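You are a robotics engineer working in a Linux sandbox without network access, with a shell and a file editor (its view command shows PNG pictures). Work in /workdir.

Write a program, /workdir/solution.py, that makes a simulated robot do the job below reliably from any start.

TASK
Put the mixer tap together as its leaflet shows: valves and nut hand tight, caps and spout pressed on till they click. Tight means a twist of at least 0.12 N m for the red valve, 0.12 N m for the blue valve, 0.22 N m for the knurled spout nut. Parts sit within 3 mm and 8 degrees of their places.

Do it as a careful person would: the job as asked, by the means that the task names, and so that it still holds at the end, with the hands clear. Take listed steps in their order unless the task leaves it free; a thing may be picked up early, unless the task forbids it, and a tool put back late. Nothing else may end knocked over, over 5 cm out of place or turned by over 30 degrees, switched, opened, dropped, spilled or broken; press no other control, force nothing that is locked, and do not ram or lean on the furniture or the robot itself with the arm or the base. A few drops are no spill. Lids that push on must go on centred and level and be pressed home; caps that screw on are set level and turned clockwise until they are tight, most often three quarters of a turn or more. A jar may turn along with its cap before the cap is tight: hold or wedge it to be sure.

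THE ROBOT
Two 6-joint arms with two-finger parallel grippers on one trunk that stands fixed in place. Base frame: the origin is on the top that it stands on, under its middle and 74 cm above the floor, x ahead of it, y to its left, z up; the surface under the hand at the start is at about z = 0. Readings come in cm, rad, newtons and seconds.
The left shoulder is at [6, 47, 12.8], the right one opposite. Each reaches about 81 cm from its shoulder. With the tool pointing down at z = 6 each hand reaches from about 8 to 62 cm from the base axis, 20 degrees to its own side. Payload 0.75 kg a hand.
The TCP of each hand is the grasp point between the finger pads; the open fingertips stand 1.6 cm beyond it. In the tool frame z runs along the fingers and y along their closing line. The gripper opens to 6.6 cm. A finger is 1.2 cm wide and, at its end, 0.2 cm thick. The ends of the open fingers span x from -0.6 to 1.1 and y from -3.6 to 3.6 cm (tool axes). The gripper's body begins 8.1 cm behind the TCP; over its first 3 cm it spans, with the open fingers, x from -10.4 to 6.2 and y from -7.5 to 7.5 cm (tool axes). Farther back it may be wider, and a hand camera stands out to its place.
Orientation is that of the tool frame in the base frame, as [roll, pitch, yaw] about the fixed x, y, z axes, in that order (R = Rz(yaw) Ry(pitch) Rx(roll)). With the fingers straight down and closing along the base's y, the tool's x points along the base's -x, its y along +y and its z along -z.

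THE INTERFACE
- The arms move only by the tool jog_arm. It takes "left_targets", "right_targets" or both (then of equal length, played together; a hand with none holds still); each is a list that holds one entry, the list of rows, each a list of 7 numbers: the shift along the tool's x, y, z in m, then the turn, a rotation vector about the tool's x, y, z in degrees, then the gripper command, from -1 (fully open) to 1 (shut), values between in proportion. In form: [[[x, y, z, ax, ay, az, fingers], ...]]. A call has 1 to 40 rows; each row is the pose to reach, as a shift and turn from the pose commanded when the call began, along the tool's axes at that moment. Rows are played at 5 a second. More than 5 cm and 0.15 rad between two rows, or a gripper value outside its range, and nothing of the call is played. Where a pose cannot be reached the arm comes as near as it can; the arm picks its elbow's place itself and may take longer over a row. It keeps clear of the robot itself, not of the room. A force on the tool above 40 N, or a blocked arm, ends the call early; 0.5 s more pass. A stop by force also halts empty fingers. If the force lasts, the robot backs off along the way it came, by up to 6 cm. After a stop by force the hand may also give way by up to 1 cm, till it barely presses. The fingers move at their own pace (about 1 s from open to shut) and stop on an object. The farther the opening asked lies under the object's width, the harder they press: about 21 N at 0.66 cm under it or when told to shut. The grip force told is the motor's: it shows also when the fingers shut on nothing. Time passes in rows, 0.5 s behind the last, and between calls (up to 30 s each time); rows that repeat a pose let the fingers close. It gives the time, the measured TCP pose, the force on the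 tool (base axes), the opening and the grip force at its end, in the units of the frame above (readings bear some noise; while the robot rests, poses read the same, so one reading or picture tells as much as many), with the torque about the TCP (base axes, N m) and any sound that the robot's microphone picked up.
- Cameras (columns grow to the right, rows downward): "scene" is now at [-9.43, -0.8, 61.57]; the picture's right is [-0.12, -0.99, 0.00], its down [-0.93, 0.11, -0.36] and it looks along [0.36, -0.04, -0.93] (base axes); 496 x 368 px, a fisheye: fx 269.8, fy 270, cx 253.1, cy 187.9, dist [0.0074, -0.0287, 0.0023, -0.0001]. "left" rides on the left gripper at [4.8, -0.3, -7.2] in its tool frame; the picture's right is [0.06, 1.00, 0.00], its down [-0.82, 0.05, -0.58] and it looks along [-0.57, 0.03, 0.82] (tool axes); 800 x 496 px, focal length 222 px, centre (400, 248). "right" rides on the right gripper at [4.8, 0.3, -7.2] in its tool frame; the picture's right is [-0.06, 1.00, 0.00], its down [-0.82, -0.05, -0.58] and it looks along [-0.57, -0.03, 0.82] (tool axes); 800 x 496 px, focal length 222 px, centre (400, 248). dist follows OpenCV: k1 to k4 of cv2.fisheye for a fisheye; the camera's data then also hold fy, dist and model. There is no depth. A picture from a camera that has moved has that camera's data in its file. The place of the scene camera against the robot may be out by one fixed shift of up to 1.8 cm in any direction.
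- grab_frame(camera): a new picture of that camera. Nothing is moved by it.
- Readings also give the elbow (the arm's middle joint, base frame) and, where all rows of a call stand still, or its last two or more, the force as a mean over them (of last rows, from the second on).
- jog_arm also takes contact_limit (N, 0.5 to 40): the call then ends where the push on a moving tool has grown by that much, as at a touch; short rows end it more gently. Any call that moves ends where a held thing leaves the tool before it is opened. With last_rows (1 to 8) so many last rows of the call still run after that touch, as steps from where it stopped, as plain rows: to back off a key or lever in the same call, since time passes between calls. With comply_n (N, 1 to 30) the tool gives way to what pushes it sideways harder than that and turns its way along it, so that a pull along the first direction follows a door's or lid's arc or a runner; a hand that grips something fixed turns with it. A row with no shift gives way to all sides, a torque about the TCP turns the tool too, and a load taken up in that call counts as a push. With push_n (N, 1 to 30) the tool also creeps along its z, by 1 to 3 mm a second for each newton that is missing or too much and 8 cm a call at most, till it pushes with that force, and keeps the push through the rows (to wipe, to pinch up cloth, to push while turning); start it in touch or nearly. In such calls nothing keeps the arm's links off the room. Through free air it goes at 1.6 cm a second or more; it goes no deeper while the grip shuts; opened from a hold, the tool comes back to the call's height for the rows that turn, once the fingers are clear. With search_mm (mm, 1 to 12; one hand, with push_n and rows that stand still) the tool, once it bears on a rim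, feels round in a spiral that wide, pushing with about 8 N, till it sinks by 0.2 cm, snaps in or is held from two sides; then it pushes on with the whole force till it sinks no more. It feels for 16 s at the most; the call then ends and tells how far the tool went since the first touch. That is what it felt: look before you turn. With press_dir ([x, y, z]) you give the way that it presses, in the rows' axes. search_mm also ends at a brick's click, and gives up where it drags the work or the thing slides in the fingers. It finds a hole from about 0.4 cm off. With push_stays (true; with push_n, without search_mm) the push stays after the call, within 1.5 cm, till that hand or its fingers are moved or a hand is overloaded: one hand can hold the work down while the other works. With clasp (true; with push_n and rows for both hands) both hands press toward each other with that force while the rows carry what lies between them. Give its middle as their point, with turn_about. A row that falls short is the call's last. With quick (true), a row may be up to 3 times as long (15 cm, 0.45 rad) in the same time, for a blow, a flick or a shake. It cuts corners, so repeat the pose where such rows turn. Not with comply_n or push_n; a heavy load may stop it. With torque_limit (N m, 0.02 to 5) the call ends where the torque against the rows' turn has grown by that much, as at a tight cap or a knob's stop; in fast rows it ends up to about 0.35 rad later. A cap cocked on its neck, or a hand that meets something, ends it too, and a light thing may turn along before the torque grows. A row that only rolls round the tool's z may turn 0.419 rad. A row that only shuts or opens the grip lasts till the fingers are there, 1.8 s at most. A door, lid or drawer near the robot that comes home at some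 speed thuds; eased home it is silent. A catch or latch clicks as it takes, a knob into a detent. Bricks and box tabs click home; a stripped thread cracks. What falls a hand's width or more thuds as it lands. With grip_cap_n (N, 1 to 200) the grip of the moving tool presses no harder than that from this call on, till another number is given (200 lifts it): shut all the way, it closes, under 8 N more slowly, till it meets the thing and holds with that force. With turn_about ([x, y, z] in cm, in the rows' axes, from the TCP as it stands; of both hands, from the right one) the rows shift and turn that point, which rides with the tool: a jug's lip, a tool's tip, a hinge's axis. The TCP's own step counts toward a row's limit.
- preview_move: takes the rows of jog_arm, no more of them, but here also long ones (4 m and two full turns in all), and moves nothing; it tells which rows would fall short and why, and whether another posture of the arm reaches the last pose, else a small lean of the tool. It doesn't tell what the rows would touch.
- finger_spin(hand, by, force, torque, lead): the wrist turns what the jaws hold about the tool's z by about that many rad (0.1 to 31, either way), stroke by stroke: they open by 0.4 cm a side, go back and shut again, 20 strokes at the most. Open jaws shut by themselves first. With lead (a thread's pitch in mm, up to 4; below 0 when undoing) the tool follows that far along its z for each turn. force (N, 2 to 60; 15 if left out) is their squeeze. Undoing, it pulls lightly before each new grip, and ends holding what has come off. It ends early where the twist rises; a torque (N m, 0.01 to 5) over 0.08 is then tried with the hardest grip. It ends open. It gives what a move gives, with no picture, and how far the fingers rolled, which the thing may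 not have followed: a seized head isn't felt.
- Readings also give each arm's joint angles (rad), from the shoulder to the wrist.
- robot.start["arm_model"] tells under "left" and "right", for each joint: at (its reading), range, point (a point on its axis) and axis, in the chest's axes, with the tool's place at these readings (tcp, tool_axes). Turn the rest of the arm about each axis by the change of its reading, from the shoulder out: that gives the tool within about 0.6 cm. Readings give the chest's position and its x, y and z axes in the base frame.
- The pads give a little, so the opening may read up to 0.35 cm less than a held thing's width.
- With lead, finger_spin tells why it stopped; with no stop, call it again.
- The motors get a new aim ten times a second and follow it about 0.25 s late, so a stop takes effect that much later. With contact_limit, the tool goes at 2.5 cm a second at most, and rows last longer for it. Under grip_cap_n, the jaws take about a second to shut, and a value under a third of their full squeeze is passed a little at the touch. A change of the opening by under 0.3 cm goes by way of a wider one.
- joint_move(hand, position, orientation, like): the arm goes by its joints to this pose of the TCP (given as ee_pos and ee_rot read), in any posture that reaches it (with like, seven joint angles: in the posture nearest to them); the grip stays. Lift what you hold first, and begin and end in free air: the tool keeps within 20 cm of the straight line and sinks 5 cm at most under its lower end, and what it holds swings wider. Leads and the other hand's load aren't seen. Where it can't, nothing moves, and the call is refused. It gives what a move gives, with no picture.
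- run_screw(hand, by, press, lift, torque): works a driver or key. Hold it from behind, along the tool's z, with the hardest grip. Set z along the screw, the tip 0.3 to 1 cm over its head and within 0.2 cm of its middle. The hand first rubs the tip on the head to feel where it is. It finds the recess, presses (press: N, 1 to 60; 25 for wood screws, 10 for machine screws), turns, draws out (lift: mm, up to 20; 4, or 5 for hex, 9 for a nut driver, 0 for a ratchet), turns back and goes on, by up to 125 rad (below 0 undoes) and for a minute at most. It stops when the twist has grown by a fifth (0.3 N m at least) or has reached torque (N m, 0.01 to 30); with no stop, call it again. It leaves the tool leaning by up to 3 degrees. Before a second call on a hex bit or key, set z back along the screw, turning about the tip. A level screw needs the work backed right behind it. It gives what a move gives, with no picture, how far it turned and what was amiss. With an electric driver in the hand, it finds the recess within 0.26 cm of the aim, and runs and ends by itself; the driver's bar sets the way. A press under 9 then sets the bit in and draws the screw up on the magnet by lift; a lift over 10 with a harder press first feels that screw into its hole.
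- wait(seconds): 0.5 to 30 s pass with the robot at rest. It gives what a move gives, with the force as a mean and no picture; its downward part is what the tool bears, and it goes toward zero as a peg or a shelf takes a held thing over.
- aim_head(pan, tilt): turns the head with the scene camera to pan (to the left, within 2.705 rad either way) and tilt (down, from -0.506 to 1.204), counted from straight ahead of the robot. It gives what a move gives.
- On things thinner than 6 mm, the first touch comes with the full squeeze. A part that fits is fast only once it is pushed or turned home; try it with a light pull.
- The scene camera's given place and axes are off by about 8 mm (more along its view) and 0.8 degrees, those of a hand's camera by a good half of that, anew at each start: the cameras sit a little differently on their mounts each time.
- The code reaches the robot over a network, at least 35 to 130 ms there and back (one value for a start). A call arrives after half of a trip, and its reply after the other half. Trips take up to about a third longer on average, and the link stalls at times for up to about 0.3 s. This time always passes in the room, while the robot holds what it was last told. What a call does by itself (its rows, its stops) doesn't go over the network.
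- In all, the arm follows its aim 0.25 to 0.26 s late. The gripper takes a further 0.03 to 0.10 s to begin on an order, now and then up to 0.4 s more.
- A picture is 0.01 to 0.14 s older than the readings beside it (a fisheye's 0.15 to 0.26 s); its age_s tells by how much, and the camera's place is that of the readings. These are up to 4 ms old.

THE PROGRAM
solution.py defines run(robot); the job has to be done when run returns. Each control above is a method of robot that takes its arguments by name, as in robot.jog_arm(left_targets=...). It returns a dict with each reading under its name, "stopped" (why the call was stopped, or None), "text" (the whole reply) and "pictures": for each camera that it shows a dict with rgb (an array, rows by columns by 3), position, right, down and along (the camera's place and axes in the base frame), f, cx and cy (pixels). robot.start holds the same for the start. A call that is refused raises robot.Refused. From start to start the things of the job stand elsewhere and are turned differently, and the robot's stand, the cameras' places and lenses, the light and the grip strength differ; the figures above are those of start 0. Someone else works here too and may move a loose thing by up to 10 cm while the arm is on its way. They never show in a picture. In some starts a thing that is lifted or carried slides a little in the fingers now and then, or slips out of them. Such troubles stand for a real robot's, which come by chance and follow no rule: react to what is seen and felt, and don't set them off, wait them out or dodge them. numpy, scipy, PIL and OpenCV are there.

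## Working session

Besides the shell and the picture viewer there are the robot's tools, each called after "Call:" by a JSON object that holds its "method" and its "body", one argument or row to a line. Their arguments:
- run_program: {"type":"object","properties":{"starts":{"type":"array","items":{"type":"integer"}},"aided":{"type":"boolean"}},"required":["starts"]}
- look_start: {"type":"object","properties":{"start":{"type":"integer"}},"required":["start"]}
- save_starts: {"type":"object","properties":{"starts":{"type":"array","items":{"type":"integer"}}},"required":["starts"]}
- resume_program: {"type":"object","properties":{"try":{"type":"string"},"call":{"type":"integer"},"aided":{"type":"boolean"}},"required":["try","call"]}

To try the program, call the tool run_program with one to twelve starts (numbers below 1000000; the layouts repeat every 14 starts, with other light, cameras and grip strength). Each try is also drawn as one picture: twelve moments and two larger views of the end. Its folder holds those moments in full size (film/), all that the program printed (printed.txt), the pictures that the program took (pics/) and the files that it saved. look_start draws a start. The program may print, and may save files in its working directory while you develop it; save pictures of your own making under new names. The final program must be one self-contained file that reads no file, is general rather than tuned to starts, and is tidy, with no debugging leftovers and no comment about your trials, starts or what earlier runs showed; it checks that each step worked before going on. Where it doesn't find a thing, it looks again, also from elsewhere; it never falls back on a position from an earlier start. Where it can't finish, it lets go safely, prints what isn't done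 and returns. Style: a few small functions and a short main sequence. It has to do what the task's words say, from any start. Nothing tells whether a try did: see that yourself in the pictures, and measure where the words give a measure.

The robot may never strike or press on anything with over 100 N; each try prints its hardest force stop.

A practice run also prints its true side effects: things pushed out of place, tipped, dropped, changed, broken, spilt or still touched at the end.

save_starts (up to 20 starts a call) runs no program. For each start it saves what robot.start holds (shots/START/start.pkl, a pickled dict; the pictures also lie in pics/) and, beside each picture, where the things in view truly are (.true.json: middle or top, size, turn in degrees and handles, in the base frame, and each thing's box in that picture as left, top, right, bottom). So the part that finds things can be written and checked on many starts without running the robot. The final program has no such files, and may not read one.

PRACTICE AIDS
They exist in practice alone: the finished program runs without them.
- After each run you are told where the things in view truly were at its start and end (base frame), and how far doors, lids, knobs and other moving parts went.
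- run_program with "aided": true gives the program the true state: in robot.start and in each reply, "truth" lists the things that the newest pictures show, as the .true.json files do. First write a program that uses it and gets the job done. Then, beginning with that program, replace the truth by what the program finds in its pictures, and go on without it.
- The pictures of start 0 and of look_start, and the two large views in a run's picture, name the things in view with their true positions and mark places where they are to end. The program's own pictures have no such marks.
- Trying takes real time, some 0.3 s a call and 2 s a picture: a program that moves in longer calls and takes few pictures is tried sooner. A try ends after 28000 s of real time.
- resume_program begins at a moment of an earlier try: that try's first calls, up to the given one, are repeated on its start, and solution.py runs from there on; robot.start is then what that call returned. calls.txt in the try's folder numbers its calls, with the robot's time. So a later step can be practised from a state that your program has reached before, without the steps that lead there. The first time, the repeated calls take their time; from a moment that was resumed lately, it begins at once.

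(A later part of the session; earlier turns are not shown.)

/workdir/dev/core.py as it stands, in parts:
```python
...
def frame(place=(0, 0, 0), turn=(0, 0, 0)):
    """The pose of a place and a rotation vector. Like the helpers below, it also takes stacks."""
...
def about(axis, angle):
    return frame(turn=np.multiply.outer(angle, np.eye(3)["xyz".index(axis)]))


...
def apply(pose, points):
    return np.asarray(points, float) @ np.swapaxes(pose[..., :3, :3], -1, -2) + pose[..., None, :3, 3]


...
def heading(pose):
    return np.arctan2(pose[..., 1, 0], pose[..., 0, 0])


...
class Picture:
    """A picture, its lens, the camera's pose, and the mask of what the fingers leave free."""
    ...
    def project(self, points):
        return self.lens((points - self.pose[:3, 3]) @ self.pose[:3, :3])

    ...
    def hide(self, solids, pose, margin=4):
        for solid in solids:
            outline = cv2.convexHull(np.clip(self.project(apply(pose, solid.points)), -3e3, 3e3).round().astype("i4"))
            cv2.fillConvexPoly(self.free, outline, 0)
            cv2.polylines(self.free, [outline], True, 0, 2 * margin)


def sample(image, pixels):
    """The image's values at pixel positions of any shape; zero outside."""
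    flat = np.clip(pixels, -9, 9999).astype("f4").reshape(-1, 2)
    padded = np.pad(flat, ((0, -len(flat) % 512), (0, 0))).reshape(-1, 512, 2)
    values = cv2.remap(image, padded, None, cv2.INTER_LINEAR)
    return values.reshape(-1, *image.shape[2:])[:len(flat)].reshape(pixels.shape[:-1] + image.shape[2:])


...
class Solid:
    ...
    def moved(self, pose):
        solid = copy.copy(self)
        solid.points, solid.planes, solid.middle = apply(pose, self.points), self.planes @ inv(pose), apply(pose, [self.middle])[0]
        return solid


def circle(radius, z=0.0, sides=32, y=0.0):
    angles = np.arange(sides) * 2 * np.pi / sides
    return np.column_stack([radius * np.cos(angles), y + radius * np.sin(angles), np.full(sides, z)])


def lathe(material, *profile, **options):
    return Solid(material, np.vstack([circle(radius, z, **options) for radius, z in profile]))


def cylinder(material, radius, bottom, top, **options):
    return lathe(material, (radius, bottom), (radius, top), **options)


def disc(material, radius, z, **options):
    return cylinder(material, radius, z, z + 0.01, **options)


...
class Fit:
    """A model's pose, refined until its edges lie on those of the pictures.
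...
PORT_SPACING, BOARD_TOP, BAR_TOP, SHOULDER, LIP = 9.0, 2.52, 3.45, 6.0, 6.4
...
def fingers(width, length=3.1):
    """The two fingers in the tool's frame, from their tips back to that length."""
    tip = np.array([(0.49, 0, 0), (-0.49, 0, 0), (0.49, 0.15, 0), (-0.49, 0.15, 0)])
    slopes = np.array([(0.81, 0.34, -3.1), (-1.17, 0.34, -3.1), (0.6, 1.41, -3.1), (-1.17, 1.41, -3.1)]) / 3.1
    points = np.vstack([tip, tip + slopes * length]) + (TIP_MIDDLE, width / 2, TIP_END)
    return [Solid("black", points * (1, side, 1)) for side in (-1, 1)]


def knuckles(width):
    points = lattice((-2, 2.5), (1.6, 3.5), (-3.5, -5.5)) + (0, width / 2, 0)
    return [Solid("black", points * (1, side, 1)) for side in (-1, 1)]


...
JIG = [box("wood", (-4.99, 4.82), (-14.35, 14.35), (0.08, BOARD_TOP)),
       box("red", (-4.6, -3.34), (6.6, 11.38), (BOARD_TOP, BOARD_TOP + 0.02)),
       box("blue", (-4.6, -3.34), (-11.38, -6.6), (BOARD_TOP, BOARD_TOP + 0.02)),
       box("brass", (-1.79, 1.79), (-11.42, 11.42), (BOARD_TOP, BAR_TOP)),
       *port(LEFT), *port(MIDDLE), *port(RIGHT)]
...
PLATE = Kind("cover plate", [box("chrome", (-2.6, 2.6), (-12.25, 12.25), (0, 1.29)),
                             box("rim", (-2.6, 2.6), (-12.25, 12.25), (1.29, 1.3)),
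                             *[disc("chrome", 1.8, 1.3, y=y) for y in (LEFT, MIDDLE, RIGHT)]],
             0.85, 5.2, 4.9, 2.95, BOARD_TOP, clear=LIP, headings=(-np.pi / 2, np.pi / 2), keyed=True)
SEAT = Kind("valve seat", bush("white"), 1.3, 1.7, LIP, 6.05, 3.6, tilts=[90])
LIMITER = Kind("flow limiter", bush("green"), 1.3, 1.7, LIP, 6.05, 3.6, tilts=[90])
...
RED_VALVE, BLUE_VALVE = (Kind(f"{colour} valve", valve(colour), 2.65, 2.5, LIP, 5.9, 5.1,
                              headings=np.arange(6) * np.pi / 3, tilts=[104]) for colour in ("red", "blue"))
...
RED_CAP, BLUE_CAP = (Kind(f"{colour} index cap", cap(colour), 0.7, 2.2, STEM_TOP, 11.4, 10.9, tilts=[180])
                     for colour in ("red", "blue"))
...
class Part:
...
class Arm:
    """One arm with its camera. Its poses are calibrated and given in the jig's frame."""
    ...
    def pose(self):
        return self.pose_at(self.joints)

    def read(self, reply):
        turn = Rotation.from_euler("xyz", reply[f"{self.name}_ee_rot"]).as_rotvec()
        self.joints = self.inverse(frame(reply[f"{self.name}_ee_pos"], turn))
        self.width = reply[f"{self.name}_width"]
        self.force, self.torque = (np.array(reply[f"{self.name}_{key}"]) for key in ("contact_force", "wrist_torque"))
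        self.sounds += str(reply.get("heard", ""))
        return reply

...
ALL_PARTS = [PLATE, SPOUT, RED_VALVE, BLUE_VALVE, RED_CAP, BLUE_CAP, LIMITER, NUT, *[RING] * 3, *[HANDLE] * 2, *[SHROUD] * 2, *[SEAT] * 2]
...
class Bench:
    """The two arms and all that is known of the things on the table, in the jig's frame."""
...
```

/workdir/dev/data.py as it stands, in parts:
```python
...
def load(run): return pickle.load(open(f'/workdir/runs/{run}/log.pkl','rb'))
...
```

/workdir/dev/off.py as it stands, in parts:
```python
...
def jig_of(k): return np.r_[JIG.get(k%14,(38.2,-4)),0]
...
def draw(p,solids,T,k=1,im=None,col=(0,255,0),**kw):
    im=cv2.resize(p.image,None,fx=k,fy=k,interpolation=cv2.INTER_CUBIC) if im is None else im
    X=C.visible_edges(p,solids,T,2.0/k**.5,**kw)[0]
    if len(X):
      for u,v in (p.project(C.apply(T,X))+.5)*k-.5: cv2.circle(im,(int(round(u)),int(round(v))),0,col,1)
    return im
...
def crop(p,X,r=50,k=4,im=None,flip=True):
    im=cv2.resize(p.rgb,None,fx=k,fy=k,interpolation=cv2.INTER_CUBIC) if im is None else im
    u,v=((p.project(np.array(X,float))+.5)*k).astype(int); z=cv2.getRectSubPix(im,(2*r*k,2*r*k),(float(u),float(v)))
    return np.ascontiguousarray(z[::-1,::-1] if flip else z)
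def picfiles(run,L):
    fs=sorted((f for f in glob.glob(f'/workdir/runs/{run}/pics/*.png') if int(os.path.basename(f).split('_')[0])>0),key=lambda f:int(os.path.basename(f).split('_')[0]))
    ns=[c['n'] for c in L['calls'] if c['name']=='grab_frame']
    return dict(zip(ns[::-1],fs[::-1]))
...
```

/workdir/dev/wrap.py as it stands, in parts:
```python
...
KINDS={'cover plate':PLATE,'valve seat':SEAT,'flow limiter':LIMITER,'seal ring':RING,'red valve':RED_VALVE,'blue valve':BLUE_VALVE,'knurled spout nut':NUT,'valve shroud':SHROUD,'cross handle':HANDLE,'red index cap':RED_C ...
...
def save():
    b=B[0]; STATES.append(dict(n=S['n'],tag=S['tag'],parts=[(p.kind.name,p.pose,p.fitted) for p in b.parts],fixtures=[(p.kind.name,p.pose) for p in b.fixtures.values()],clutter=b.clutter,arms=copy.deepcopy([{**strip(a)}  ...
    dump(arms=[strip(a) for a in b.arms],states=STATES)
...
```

```bash
cd /workdir; export OMP_NUM_THREADS=1 OPENBLAS_NUM_THREADS=1; cat >> dev/off.py <<'E'
def runpic(run,n,L=None):
    """the picture taken in call n of a wrapped run, with the calibration of its step"""
    L=L or load(run); d=[d for d in L['pics'] if d['n']==n][0]; rgb=cv2.imread(picfiles(run,L)[n])[:,:,::-1].copy(); p=C.Picture({**d['data'],'rgb':rgb}); p.rgb=rgb
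    for k in d: setattr(p,k,d[k])
    p.truth=d['data']['truth']; p.hide(C.fingers(p.width,8)+C.knuckles(p.width),p.tool,3); return p
def notes(run,*words): return [(int(l.split()[0]),l.rstrip()) for l in open(f'/workdir/runs/{run}/notes.txt') if l[0].isdigit() and all(w in l for w in words)]
E
cat > dev/t.py <<'E'
from off import *
from core import *
C.note=lambda *a:None
ims=[]
for run in ('017_start1','017_start7','017_start12'):
  L=load(run); J=jig_of(int(run.split('start')[1]))
  for tag,kind in (('valve+9',RED_VALVE),('cap-9',BLUE_CAP)):
    N=notes(run,tag,' hold ')
    if not N: continue
    p=runpic(run,N[0][0],L); t=[t for t in p.truth if t['name']==kind.name][0]; c=np.array(t['centre'])-J
    tap=Fit([p],JIG,np.eye(4),(.3,.3,.2,.005,.005,.005),(8,5,3,2,2),pivot=frame((0,9*np.sign(c[1]),6)))
    T=tap.pose@frame((*c[:2],t['foot_top_z'][0]))@about('z',np.radians(t['yaw']))
    f=Fit([p],kind.solids,T,(.3,.3,.3,.02,.02,.05),(8,6,4,3,2,2))
    print(run,tag,'true in tool',(inv(p.tool)@T)[:3,3],'fit',(inv(p.tool)@f.pose)[:3,3],round(f.quality,2),t['foot_top_z'],N[0][1][-40:],notes(run,tag,' grip ')[0][1][-28:])
    im=draw(p,kind.solids,T,3,col=(0,255,0)); im=draw(p,kind.solids,f.pose,3,im,col=(255,0,255))
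    ims.append(crop(p,apply(T,[(0,0,kind.height*.6)])[0],70,3,im))
while len(ims)%3: ims.append(ims[0]*0)
save('a',np.vstack([np.hstack(ims[i:i+3]) for i in range(0,len(ims),3)]))
E
python dev/t.py
```

```text
017_start1 valve+9 true in tool [0.48 0.01 3.5 ] fit [0.42 0.03 3.8 ] 0.4 [8.5, 15.1] 7 135 [0.03 -0.01 0.01 -0.26 0.08 -0.02] : grip 2.29 [0.03 0.00 0.12]
017_start7 valve+9 true in tool [0.33 0.03 3.58] fit [ 0.21 -0.02  3.94] 0.33 [8.0, 14.5] 124 [-0.09 -0.01 0.19 -0.09 -0.29 -0.01] : grip 2.29 [0.03 0.00 0.02]
017_start7 cap-9 true in tool [ 0.29 -0.05  1.7 ] fit [0.14 0.03 1.91] 0.67 [13.4, 14.7] 64 34 [-0.03 0.02 0.10 0.00 -0.39 -0.00] grip 2.09 [-0.07 0.00 -0.03]
017_start12 valve+9 true in tool [0.49 0.01 3.55] fit [0.37 0.03 3.87] 0.43 [8.0, 14.5]  122 [-0.11 0.02 0.05 -0.00 -0.81 -0.01] : grip 2.31 [0.20 0.00 0.05]
017_start12 cap-9 true in tool [ 0.38 -0.15  1.7 ] fit [0.22 0.03 1.83] 0.65 [13.2, 14.4] 6 33 [-0.03 0.02 0.06 -0.01 -0.19 -0.00] grip 2.09 [-0.02 0.00 -0.03]
```

View /workdir/tmp/a.png

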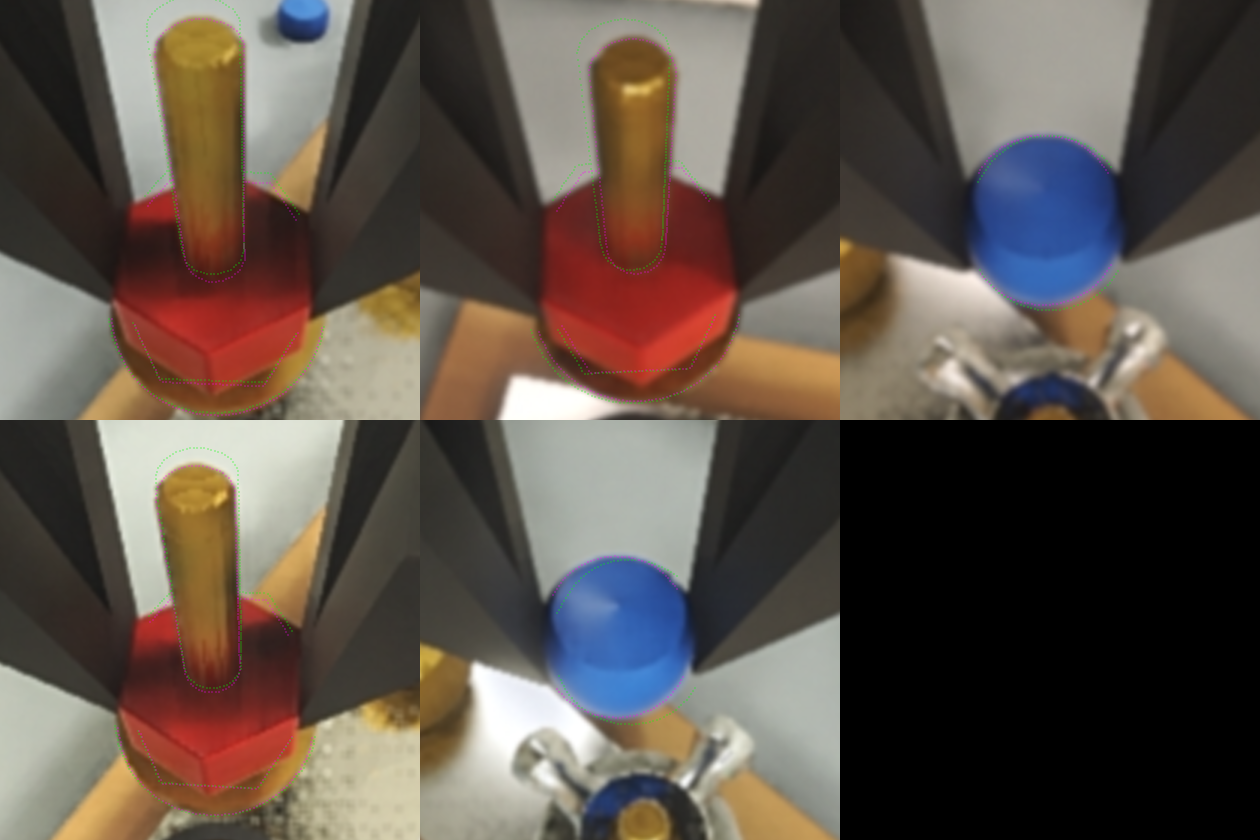

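```bash
cd /workdir; export OMP_NUM_THREADS=1 OPENBLAS_NUM_THREADS=1; cat dev/meas.py | head -50; python - <<'E'
import pickle
T=pickle.load(open('/workdir/tmp/truth3.pkl','rb'))
for n,t in {t['name']:t for t in T.values()}.items(): print(n,t['size'],t['foot_top_z'],end='; ')
E
```

```text
from off import *
import vis as V
from vis import cyl,lathe,disc,box,Solid,circle
from ba import refine_geometry
def old(p):
    o=V.Pic({**p.data,'rgb':p.rgb}); o.T=p.pose.copy(); o.free=p.free; o.src=p; return o
ns=lambda G:type('G',(),G)
def valve(G,col='blue'):
    g=ns(G); return [lathe(col,(g.rp-.08,0),(g.rp,.08),(g.rp,g.zp)),cyl('brass',g.rs,g.zp,g.f0),cyl('brass',1.55,g.f0,g.f1),cyl(col,g.R,g.f1,g.zh,n=6),disc('rim',g.R,g.zh,n=6),cyl('brass',g.r,g.zh,6.6)]
def rod(r,a,b,z,k,r2=None):
    X=np.vstack([circle(r,a,12),circle(r2 or r,b,12)])[:,[2,0,1]]+[0,0,z]; return Solid(X@C.about('z',k*np.pi/2)[:3,:3].T,'any')
def handle(G):
    g=ns(G); return [cyl('chrome',g.R,0,2),disc('rim',g.R,2),disc('any',g.r,2.01)]+[rod(g.rs,g.R-.1,g.L,g.z,k) for k in range(4)]+[rod(g.rk,g.L,g.E,g.z,k,g.re) for k in range(4)]
def shroud(G):
    g=ns(G); return [lathe('chrome',(2.2,0),(g.r1,g.z1)),lathe('rim',(g.r1,g.z1),(g.r2,5)),disc('any',g.r,5)]
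def nut(G):
    g=ns(G); return [lathe('brass',(2.08,0),(2.2,.15),(2.2,g.z1)),lathe('rim',(2.2,g.z1),(g.r2,3.2)),disc('any',g.r,g.zr+.01)]
def cap(G):
    g=ns(G); return [lathe('red',(1.1,0),(1.1,g.z1),(g.r2,g.z2),(g.r3,1.25))]
def plate(G):
    g=ns(G); return [box('chrome',(-g.L,g.L),(-2.6,2.6),(0,1.3)),box('rim',(-g.L,g.L),(-2.6,2.6),(1.3,1.31))]+[Solid(circle(g.r,1.31,at=(x,0)).tolist()+circle(g.r,1.32,at=(x,0)).tolist(),'any') for x in(-g.sp,0,g.sp)]
def spout(G):
    g=ns(G); S=[cyl('chrome',g.rc,g.c0,g.c1),cyl('chrome',g.r,g.c1,g.za)]
    sec=lambda a:C.apply(C.frame((g.R,0,g.za))@C.about('y',a)@C.frame((-g.R,0,0)),circle(g.r,0,16))
    A=np.linspace(0,np.pi,9)
    S+=[Solid(np.vstack([sec(a),sec(b)]),'chrome') for a,b in zip(A,A[1:])]
    return S+[cyl('chrome',g.r,g.zo,g.za,at=(2*g.R,0))]
def start(p,name,k):
    c=[t for t in p.truth or [] if name in t['name']]
    if not c: return None
    t=min(c,key=lambda t:np.linalg.norm(np.array(t['centre'])-jig_of(k)-p.pose[:3,3])); return t
JOBS=dict(valve=(valve,dict(rp=.85,zp=.4,rs=.85,f0=1.45,f1=1.7,R=1.33,zh=3.0,r=.4),[(3,'blue valve')],6.6),
 handle=(handle,dict(R=1.05,r=.5,rs=.36,L=2.1,z=1.15,rk=.5,E=2.85,re=.5),[(3,'handle'),(13,'handle')],2),
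 shroud=(shroud,dict(r1=1.95,z1=4.6,r2=1.2,r=.5),[(3,'shroud')],5),nut=(nut,dict(z1=2.7,r2=1.4,r=.9,zr=3.2),[(11,'nut')],3.2),
 cap=(cap,dict(z1=.5,r2=.9,z2=1.05,r3=.4),[(11,'red index')],1.25),plate=(plate,dict(L=12.3,r=1.8,sp=9),[(8,'plate')],1.3))
if __name__=='__main__':
  ims=[]
  for nm in sys.argv[1:]:
    mk,G,src,H=JOBS[nm]; items=[]
    for k,name in src:
        for p in logpics(f'009_start{k}',name):
            t=start(p,name,k)
            if t is None or t['tilt']>5: continue
            T=C.frame(np.array(t['centre'])-jig_of(k)-[0,0,H/2],[0,0,np.radians(t['yaw'])]); o=old(p); best=(0,)
            if np.linalg.norm(T[:3,3]-p.pose[:3,3])>22: continue
            for tr in range(12):
                T0=T@C.twist(np.random.default_rng(tr).normal(size=6)*[.15,.15,.15,0,0,.5*(nm=='valve')]*(tr>0))
                T2,q,E=V.fit(o,mk(G),T0,[.4,.4,.4,.02,.02,.3],reaches=(8,5,3,2),gap=3)
                if q>best[0]: best=(q,T2)
            if best[0]>.2: items.append([o,best[1],[.3,.3,.3,.01,.01,.1]])
cover plate [24.6, 5.2, 1.3] [0.0, 1.3]; valve seat [1.7, 1.7, 1.4] [0.0, 1.4]; seal ring [3.4, 3.4, 0.4] [1.5, 1.9]; valve shroud [4.4, 4.4, 5.0] [0.0, 5.0]; cross handle [5.8, 5.8, 2.0] [0.0, 2.0]; red valve [3.1, 3.1, 6.6] [0.0, 6.6]; red index cap [2.2, 2.2, 1.2] [0.0, 1.3]; blue valve [3.1, 3.1, 6.6] [0.0, 6.6]; blue index cap [2.2, 2.2, 1.2] [0.0, 1.3]; knurled spout nut [4.4, 4.4, 3.2] [0.0, 3.2]; swan neck spout [2.7, 12.1, 17.1] [0.6, 17.7]; mixer tap leaflet [42.0, 19.3, 26.5] [0.0, 26.5]; short peg [1.2, 1.2, 8.0] [0.4, 8.4]; flow limiter [1.7, 1.7, 1.4] [0.0, 1.4]; long peg [1.2, 1.2, 12.5] [0.4, 12.9]; cutlery pot [9.1, 12.4, 8.5] [0.0, 8.5]; peg tip [2.0, 2.0, 1.9] [0.0, 1.9]; pink collar [4.6, 4.6, 2.8] [0.0, 2.8]; 
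```

```bash
cd /workdir; export OMP_NUM_THREADS=1 OPENBLAS_NUM_THREADS=1; cat > dev/shape.py <<'E'
"""shape parameters from pictures of held parts and their true poses"""
from off import *
from core import *
from scipy.optimize import minimize
from wrap import KINDS
C.note=lambda *a:None
K={k.name:k for k in ALL_PARTS}
def items(runs,word,most=16):
    out=[]
    for run in runs:
        L=load(run); J=jig_of(int(run.split('start')[1])); done=set()
        for n,l in notes(run,word,' tap '):
            tag=l.split()[2][:-1]
            if tag in done or word not in tag: continue
            done.add(tag); p=runpic(run,n,L); st=[s for s in L['states'] if s['tag']==tag][0]
            T=[t for t in p.truth if t['name'] in KINDS and KINDS[t['name']].name.endswith(word)]
            if not T: continue
            t=min(T,key=lambda t:norm(np.array(t['centre'])-J-p.tool[:3,3])); kind=KINDS[t['name']]; c=np.array(t['centre'])-J
            if t['tilt']>1 or norm(c-p.tool[:3,3])>6: continue
            tap=[*JIG,*(s for nm,P,f in st['parts'] if f and K[nm] not in (SEAT,LIMITER) for s in Part(K[nm],P).solids)]
            T0=frame((*c[:2],(c[2]+np.mean(t['foot_top_z']))/2-kind.height/2))@about('z',np.radians(t['yaw']+30*(word=='valve')))
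            fr=p.free.copy(); p.hide(kind.solids,T0,8)
            f=Fit([p],tap,np.eye(4),(.3,.3,.2,.005,.005,.005),(8,5,3,2,2),pivot=frame((0,9*round(c[1]/9),kind.entry))); p.free=fr
            out.append((p,f.pose@T0,kind))
    return out[:most]
MAKE=dict(valve=(lambda c,a,b,r,R,h,fr,fz:[cylinder(c,0.83,0,0.35),cylinder("brass",0.85,0.35,1.48),cylinder("brass",fr,1.48,fz),cylinder(c,R,fz,h,sides=6),lathe("brass",(r,h),(r,a),(r-b,6.6),sides=16)],[6.45,.1,.39,1.4,3.14,1.55,1.77]),
  cap=(lambda c,r,a,r2,b,r3:[lathe(c,(r,0),(r,a),(r2,b),(r3,1.25))],[1.1,.63,.93,1.13,.29]),
  nut=(lambda c,r,a,r2,r3:[lathe("brass",(2.08,0),(r,.15),(r,a)),lathe("rim",(r,a),(r2,3.2)),disc("bore",r3,3.2)],[2.2,2.89,1.71,.94]))
def bias(I,mk):
    D=[]
    for p,T,kind in I:
        f=Fit([p],mk(kind),T,(.2,.2,.2,.01,.01,.05),(8,6,4,3,2,2)); D.append(np.r_[p.tool[:3,:3].T@(f.pose-T)[:3,3],f.quality])
    return np.mean(D,0).round(2),np.std(D,0).round(2),len(D)
if __name__=='__main__':
  runs=[os.path.basename(d) for a in sys.argv[1].split(',') for d in glob.glob(f'/workdir/runs/{a}*')]
  for word in sys.argv[2:]:
    I=items(runs,word); print(word,'now',*bias(I,lambda k:k.solids))
    if word not in MAKE: continue
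    mk,x0=MAKE[word]; x0=np.array(x0)
    def cost(x): return -np.mean([(lambda f:f.quality-.05*(norm((f.pose-T)[:3,3])/.08)**2)(Fit([p],mk(k.colour,*x),T,(.04,.04,.04,.01,.01,.05),(5,3,2))) for p,T,k in I])
    r=minimize(cost,x0,method='Nelder-Mead',options=dict(maxfev=250,initial_simplex=np.vstack([x0,x0+.07*np.eye(len(x0))*-1])))
    print('  ',r.x.round(2),round(cost(x0),3),round(r.fun,3),*bias(I,lambda k:mk(k.colour,*r.x)))
E
python dev/shape.py 017 valve cap nut shroud handle ring seat limiter
```

```text
valve now [-0.13 -0.01  0.24  0.48] [0.03 0.04 0.03 0.02] 4
   [6.44 0.12 0.37 1.34 3.14 1.51 1.81] -0.372 -0.5 [ 0.   -0.02 -0.01  0.51] [0.03 0.02 0.03 0.02] 4
cap now [-0.12  0.05  0.12  0.65] [0.03 0.04 0.05 0.01] 4
   [1.   0.65 1.04 1.   0.24] -0.387 -0.635 [-0.01  0.06  0.02  0.69] [0.01 0.03 0.03 0.02] 4
nut now [-0.05  0.02  0.11  0.41] [0.05 0.02 0.11 0.05] 2
   [2.17 2.86 1.74 0.93] -0.309 -0.367 [0.   0.02 0.01 0.4 ] [0.05 0.03 0.09 0.05] 2
shroud now [ 0.1  -0.05 -0.11  0.38] [0.08 0.03 0.03 0.05] 3
handle now [-0.09 -0.01  0.03  0.36] [0.03 0.07 0.05 0.  ] 2
ring now [-0.04  0.01  0.02  0.58] [0.03 0.05 0.04 0.06] 8
seat now [-0.   -0.01 -0.03  0.59] [0.04 0.03 0.04 0.07] 6
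limiter now [-0.02  0.    0.05  0.57] [0.05 0.05 0.08 0.09] 3
```

```bash
cd /workdir; export OMP_NUM_THREADS=1 OPENBLAS_NUM_THREADS=1; cat > dev/t.py <<'E'
from off import *
from core import *
ims=[]
for run in ('017_start1','017_start7','017_start12'):
  L=load(run); row=[]
  for tag,y in (('seat+9',9),('seat-9',-9),('limiter+0',0)):
    for n,l in notes(run,tag,' tap ')[-3:]:
      p=runpic(run,n,L); row.append(crop(p,(0,y,6),25,3))
  ims.append(np.hstack(row))
save('a',np.vstack(ims))
E
python dev/t.py; python - <<'E'
s=open('/workdir/dev/shape.py').read()
s=s.replace('''  nut=(lambda''','''  shroud=(lambda c,r,r1,a,r2,r3:[lathe("chrome",(r,0),(r1,a)),lathe("rim",(r1,a),(r2,5)),disc("chrome",r3,5)],[2.2,1.95,4.7,1.47,.49]),
  nut=(lambda''')
open('/workdir/dev/shape.py','w').write(s)
E
python dev/shape.py 017 shroud
```

```text
shroud now [ 0.1  -0.05 -0.11  0.38] [0.08 0.03 0.03 0.05] 3
   [2.26 1.98 4.75 1.37 0.46] -0.303 -0.367 [ 0.03 -0.04  0.    0.4 ] [0.07 0.04 0.05 0.05] 3
```

View /workdir/tmp/a.png

```text
The path /workdir/tmp/a.png does not exist. Please provide a valid path.
```

```bash
cd /workdir; export OMP_NUM_THREADS=1 OPENBLAS_NUM_THREADS=1; python dev/t.py
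```

```text
(no output)
```

View /workdir/tmp/a.png

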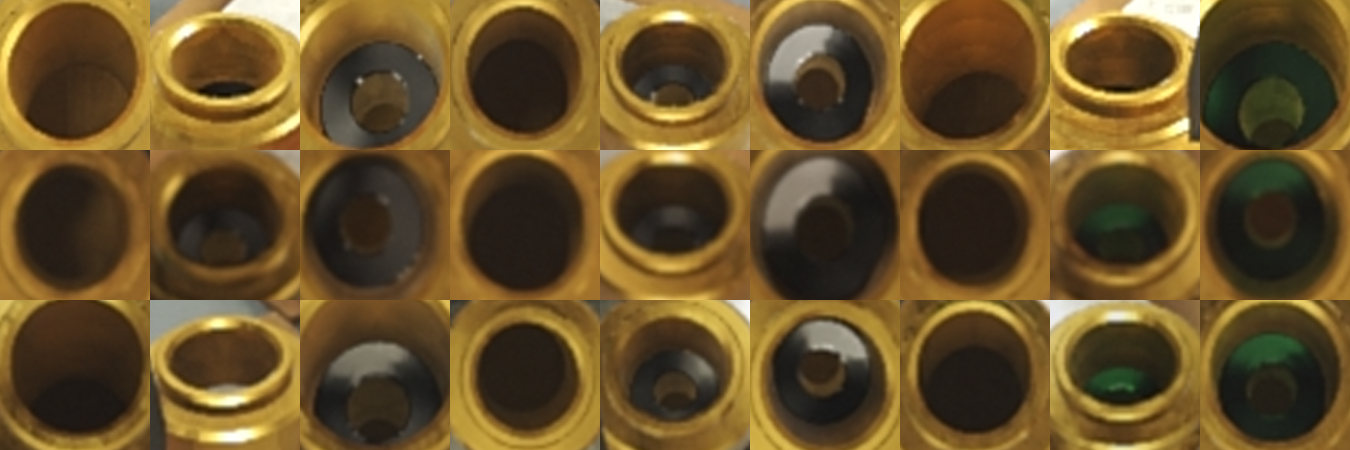

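```bash
cd /workdir; export OMP_NUM_THREADS=1 OPENBLAS_NUM_THREADS=1; cat > dev/t.py <<'E'
from off import *
from core import *
C.note=lambda *a:None
for run in sys.argv[1:]:
  L=load(run); row=[]
  for tag,y in (('seat+9',9),('seat-9',-9),('limiter+0',0)):
    for n,l in notes(run,tag,' tap ')[-3::2]:
      p=runpic(run,n,L); f=Fit([p],JIG,np.eye(4),(.3,.3,.2,.005,.005,.005),(8,5,3,2,2),pivot=frame((0,y,6))); p.pose=inv(f.pose)@p.pose
      X=circle(.62,5,y=y); e=p.pose[:3,3]; at=X+(e-X)*(LIP-5)/(e[2]-5); v=norm(at[:,:2]-(0,y),axis=1)<.8
      c=sample(p.image,p.project(X[v])).astype(float); b=sample(p.image,p.project(circle(1.45,6,y=y))).astype(float)
      w=lambda c:np.median(np.log((c[:,0]+3)/(c[:,2]+3)))
      row.append('%d:%.2f/%.2f'%(v.sum(),w(c),w(b)))
  print(run,*row)
E
python dev/t.py 017_start1 017_start7 017_start12
```

```text
017_start1 20:0.95/1.14 19:0.15/1.16 32:0.54/1.16 32:0.12/1.12 17:1.18/1.18 17:0.06/1.16
017_start7 32:0.50/1.22 32:0.21/1.24 32:0.44/1.22 32:0.20/1.23 32:0.52/1.22 32:0.12/1.23
017_start12 17:0.65/1.13 17:0.15/1.02 32:0.49/1.14 32:0.11/1.17 32:0.38/1.13 32:0.00/1.12
```

```bash
cd /workdir; export OMP_NUM_THREADS=1 OPENBLAS_NUM_THREADS=1; cat > dev/moved.py <<'E'
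"""changes in the true poses of things that no hand was holding"""
from off import *
for d in sorted(glob.glob(f'/workdir/runs/{sys.argv[1]}*')):
  run=os.path.basename(d); L=load(run); J=jig_of(int(run.split('start')[1])); seen={}; word=None
  for c in L['calls']:
    for t in c['r'].get('truth',[]):
        p=np.array(t['centre'])-J; old=seen.setdefault(t['name'],[])
        near=[o for o in old if np.linalg.norm(o[0]-p)<.7 and abs(o[1]-t['tilt'])<10]
        if near: near[0][2]=c['n']; continue
        tips=[np.linalg.norm(np.array(c['r'][h+'_ee_pos'])-J-p) for h in('left','right') if h+'_ee_pos' in c['r']]
        mine=t['name'].split()[-1] in c['tag']
        if old and c['tag']!='survey' and (not mine or (t['tilt']>30 and min(tips)>5)): print(run,c['n'],c['tag'],t['name'],p.round(1),'tilt',t['tilt'],'before',[(o[0].round(1).tolist(),o[2]) for o in sorted(old,key=lambda o:np.linalg.norm(o[0]-p))[:1]])
        old.append([p,t['tilt'],c['n']])
E
python dev/moved.py 017 | grep -v "peg\|collar\|lid\|ring m" | head -20; sed -n '/^3[3-8][0-9] /p' runs/017_start7/notes.txt | grep "STEP\|LEG\|table" | cut -c1-120
```

```text
017_start1 0  valve seat [24.2 34.4  0.7] tilt 0 before [([15.0, 10.8, 0.7], 0)]
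017_start1 0  seal ring [ 9.  25.   1.7] tilt 0 before [([9.0, 31.2, 1.7], 0)]
017_start1 0  seal ring [ 9.  18.8  1.7] tilt 0 before [([9.0, 25.0, 1.7], 0)]
017_start1 0  valve shroud [ 0.3 23.   2.5] tilt 0 before [([-12.8, 25.1, 2.5], 0)]
017_start1 0  cross handle [-21.5  28.6   1. ] tilt 0 before [([-12.0, 13.3, 1.0], 0)]
017_start1 86 plate+0 red valve [-26.6  -8.1   6.3] tilt 1 before [([-26.5, -8.1, 4.6], 85)]
017_start1 87 plate+0 red valve [-23.    0.    5.6] tilt 1 before [([-26.5, -8.1, 4.6], 85)]
017_start1 89 plate+0 red valve [-23.   -0.2   3.9] tilt 1 before [([-23.0, 0.0, 5.6], 88)]
017_start12 0  valve seat [8.1 5.6 0.7] tilt 0 before [([12.1, -2.1, 0.7], 0)]
017_start12 0  seal ring [ 8.9 24.3  1.7] tilt 0 before [([8.6, 31.8, 1.7], 0)]
017_start12 0  seal ring [ 8.6 18.5  1.7] tilt 0 before [([8.9, 24.3, 1.7], 0)]
017_start12 0  valve shroud [-25.   12.3   2.5] tilt 0 before [([-11.9, 20.5, 2.5], 0)]
017_start12 0  cross handle [-2.2 26.2  1. ] tilt 0 before [([-17.5, 29.3, 1.0], 0)]
017_start7 0  valve seat [9.7 2.3 0.7] tilt 0 before [([9.3, -15.4, 0.7], 0)]
017_start7 0  seal ring [ 8.6 19.   1.7] tilt 0 before [([9.0, 25.0, 1.7], 0)]
017_start7 0  valve shroud [ 0.5 31.9  2.5] tilt 0 before [([-24.2, 15.2, 2.5], 0)]
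017_start7 0  cross handle [16.9 37.3  1. ] tilt 0 before [([-13.7, 12.1, 1.0], 0)]
017_start7 87 plate+0 blue valve [-18.3 -21.2   1.2] tilt 102 before [([-14.7, -18.3, 3.3], 86)]
017_start7 413 valve-9 blue valve [-13.7  -5.9   1.1] tilt 104 before [([-16.3, -8.3, 5.3], 412)]
380 576s valve-9: STEP blue valve -9.00
380 576s valve-9: LEG 0.32 right [-14.64 -18.29 0.01] 0.00
```

```bash
cd /workdir; export OMP_NUM_THREADS=1 OPENBLAS_NUM_THREADS=1; cat >> dev/off.py <<'E'
def state_bench(L,tag):
    st=[s for s in L['states'] if s['tag']==tag][0]; K={x.name:x for x in [*C.ALL_PARTS,C.STAND,C.RACK,C.LEAFLET]}; b=C.Bench.__new__(C.Bench); b.arms=[]
    for d in st['arms']: a=C.Arm.__new__(C.Arm); vars(a).update(d); b.arms.append(a)
    b.parts=[]
    for n,T,f in st['parts']: p=C.Part(K[n],T); p.fitted=f; b.parts.append(p)
    b.fixtures={K[n]:C.Part(K[n],T) for n,T in st['fixtures']}; b.clutter=st['clutter']; b.robot_solids=[s.moved(b.arms[0].first_base) for s in (C.cylinder("black",5.5,-1,8),C.cylinder("black",3,-1,60))]
    return b
E
cat > dev/t.py <<'E'
from off import *
from core import *
L=load('017_start7'); b=state_bench(L,'plate+0'); a=b.arms[1]; J=jig_of(7)
for c in L['calls'][80:90]:
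    if c['name']!='jog_arm': continue
    P0=a.pose; a.read(c['r']); rows=np.array(c['kw']['right_targets'][0])
    print(c['n'],len(rows),a.pose[:3,3],round(np.degrees(heading(a.pose))),[((np.array(t['centre'])-J).round(1),t['yaw'],t['tilt']) for t in c['r']['truth'] if t['name'] in('cover plate','blue valve')])
    if c['n']==87:
        for r in rows: P=P0@frame(r[:3]*100,np.radians(r[3:6])); print('    ',P[:3,3],round(np.degrees(heading(P))))
print([(p.kind.name,p.pose[:3,3]) for p in b.parts if p.kind in (PLATE,BLUE_VALVE)]); print(len(PLATE.balls))
E
python dev/t.py
```

```text
80 5 [-18.67  -4.93   4.07] -60 [(array([-18.3,  -5.1,   0.7]), 120.0, 0), (array([-14.7, -18.3,   3.3]), 10.0, 0)]
82 2 [-18.49  -4.7    4.12] -60 [(array([-18.3,  -5.1,   0.7]), 120.0, 0), (array([-14.7, -18.3,   3.3]), 10.0, 0)]
83 1 [-18.49  -4.68   4.13] -60 [(array([-18.3,  -5.1,   0.7]), 120.0, 0), (array([-14.7, -18.3,   3.3]), 10.0, 0)]
84 3 [-18.34  -4.77   2.68] -60 [(array([-18.3,  -5.1,   0.7]), 120.0, 0), (array([-14.7, -18.3,   3.3]), 10.0, 0)]
85 2 [-18.5   -4.78   1.92] -60 [(array([-18.3,  -5.1,   0.7]), 120.0, 0), (array([-14.7, -18.3,   3.3]), 10.0, 0)]
86 1 [-18.49  -4.76   1.9 ] -60 [(array([-18.3,  -5.1,   0.7]), 120.0, 0), (array([-14.7, -18.3,   3.3]), 10.0, 0)]
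87 2 [-18.46  -4.69   3.72] -60 [(array([-18.3,  -5. ,   2.5]), 120.0, 0), (array([-18.3, -21.2,   1.2]), -153.0, 102)]
     [-18.28  -4.1    4.32] -60
     [-18.32  -4.19   5.3 ] -60
88 15 [-0.    2.57 10.1 ] -90 [(array([0. , 2.2, 8.9]), 90.0, 0), (array([-18.2, -21.4,   1.1]), -113.0, 104)]
[('cover plate', array([-18.26,  -5.08,   0.16])), ('blue valve', array([-14.64, -18.29,   0.01]))]
88
```

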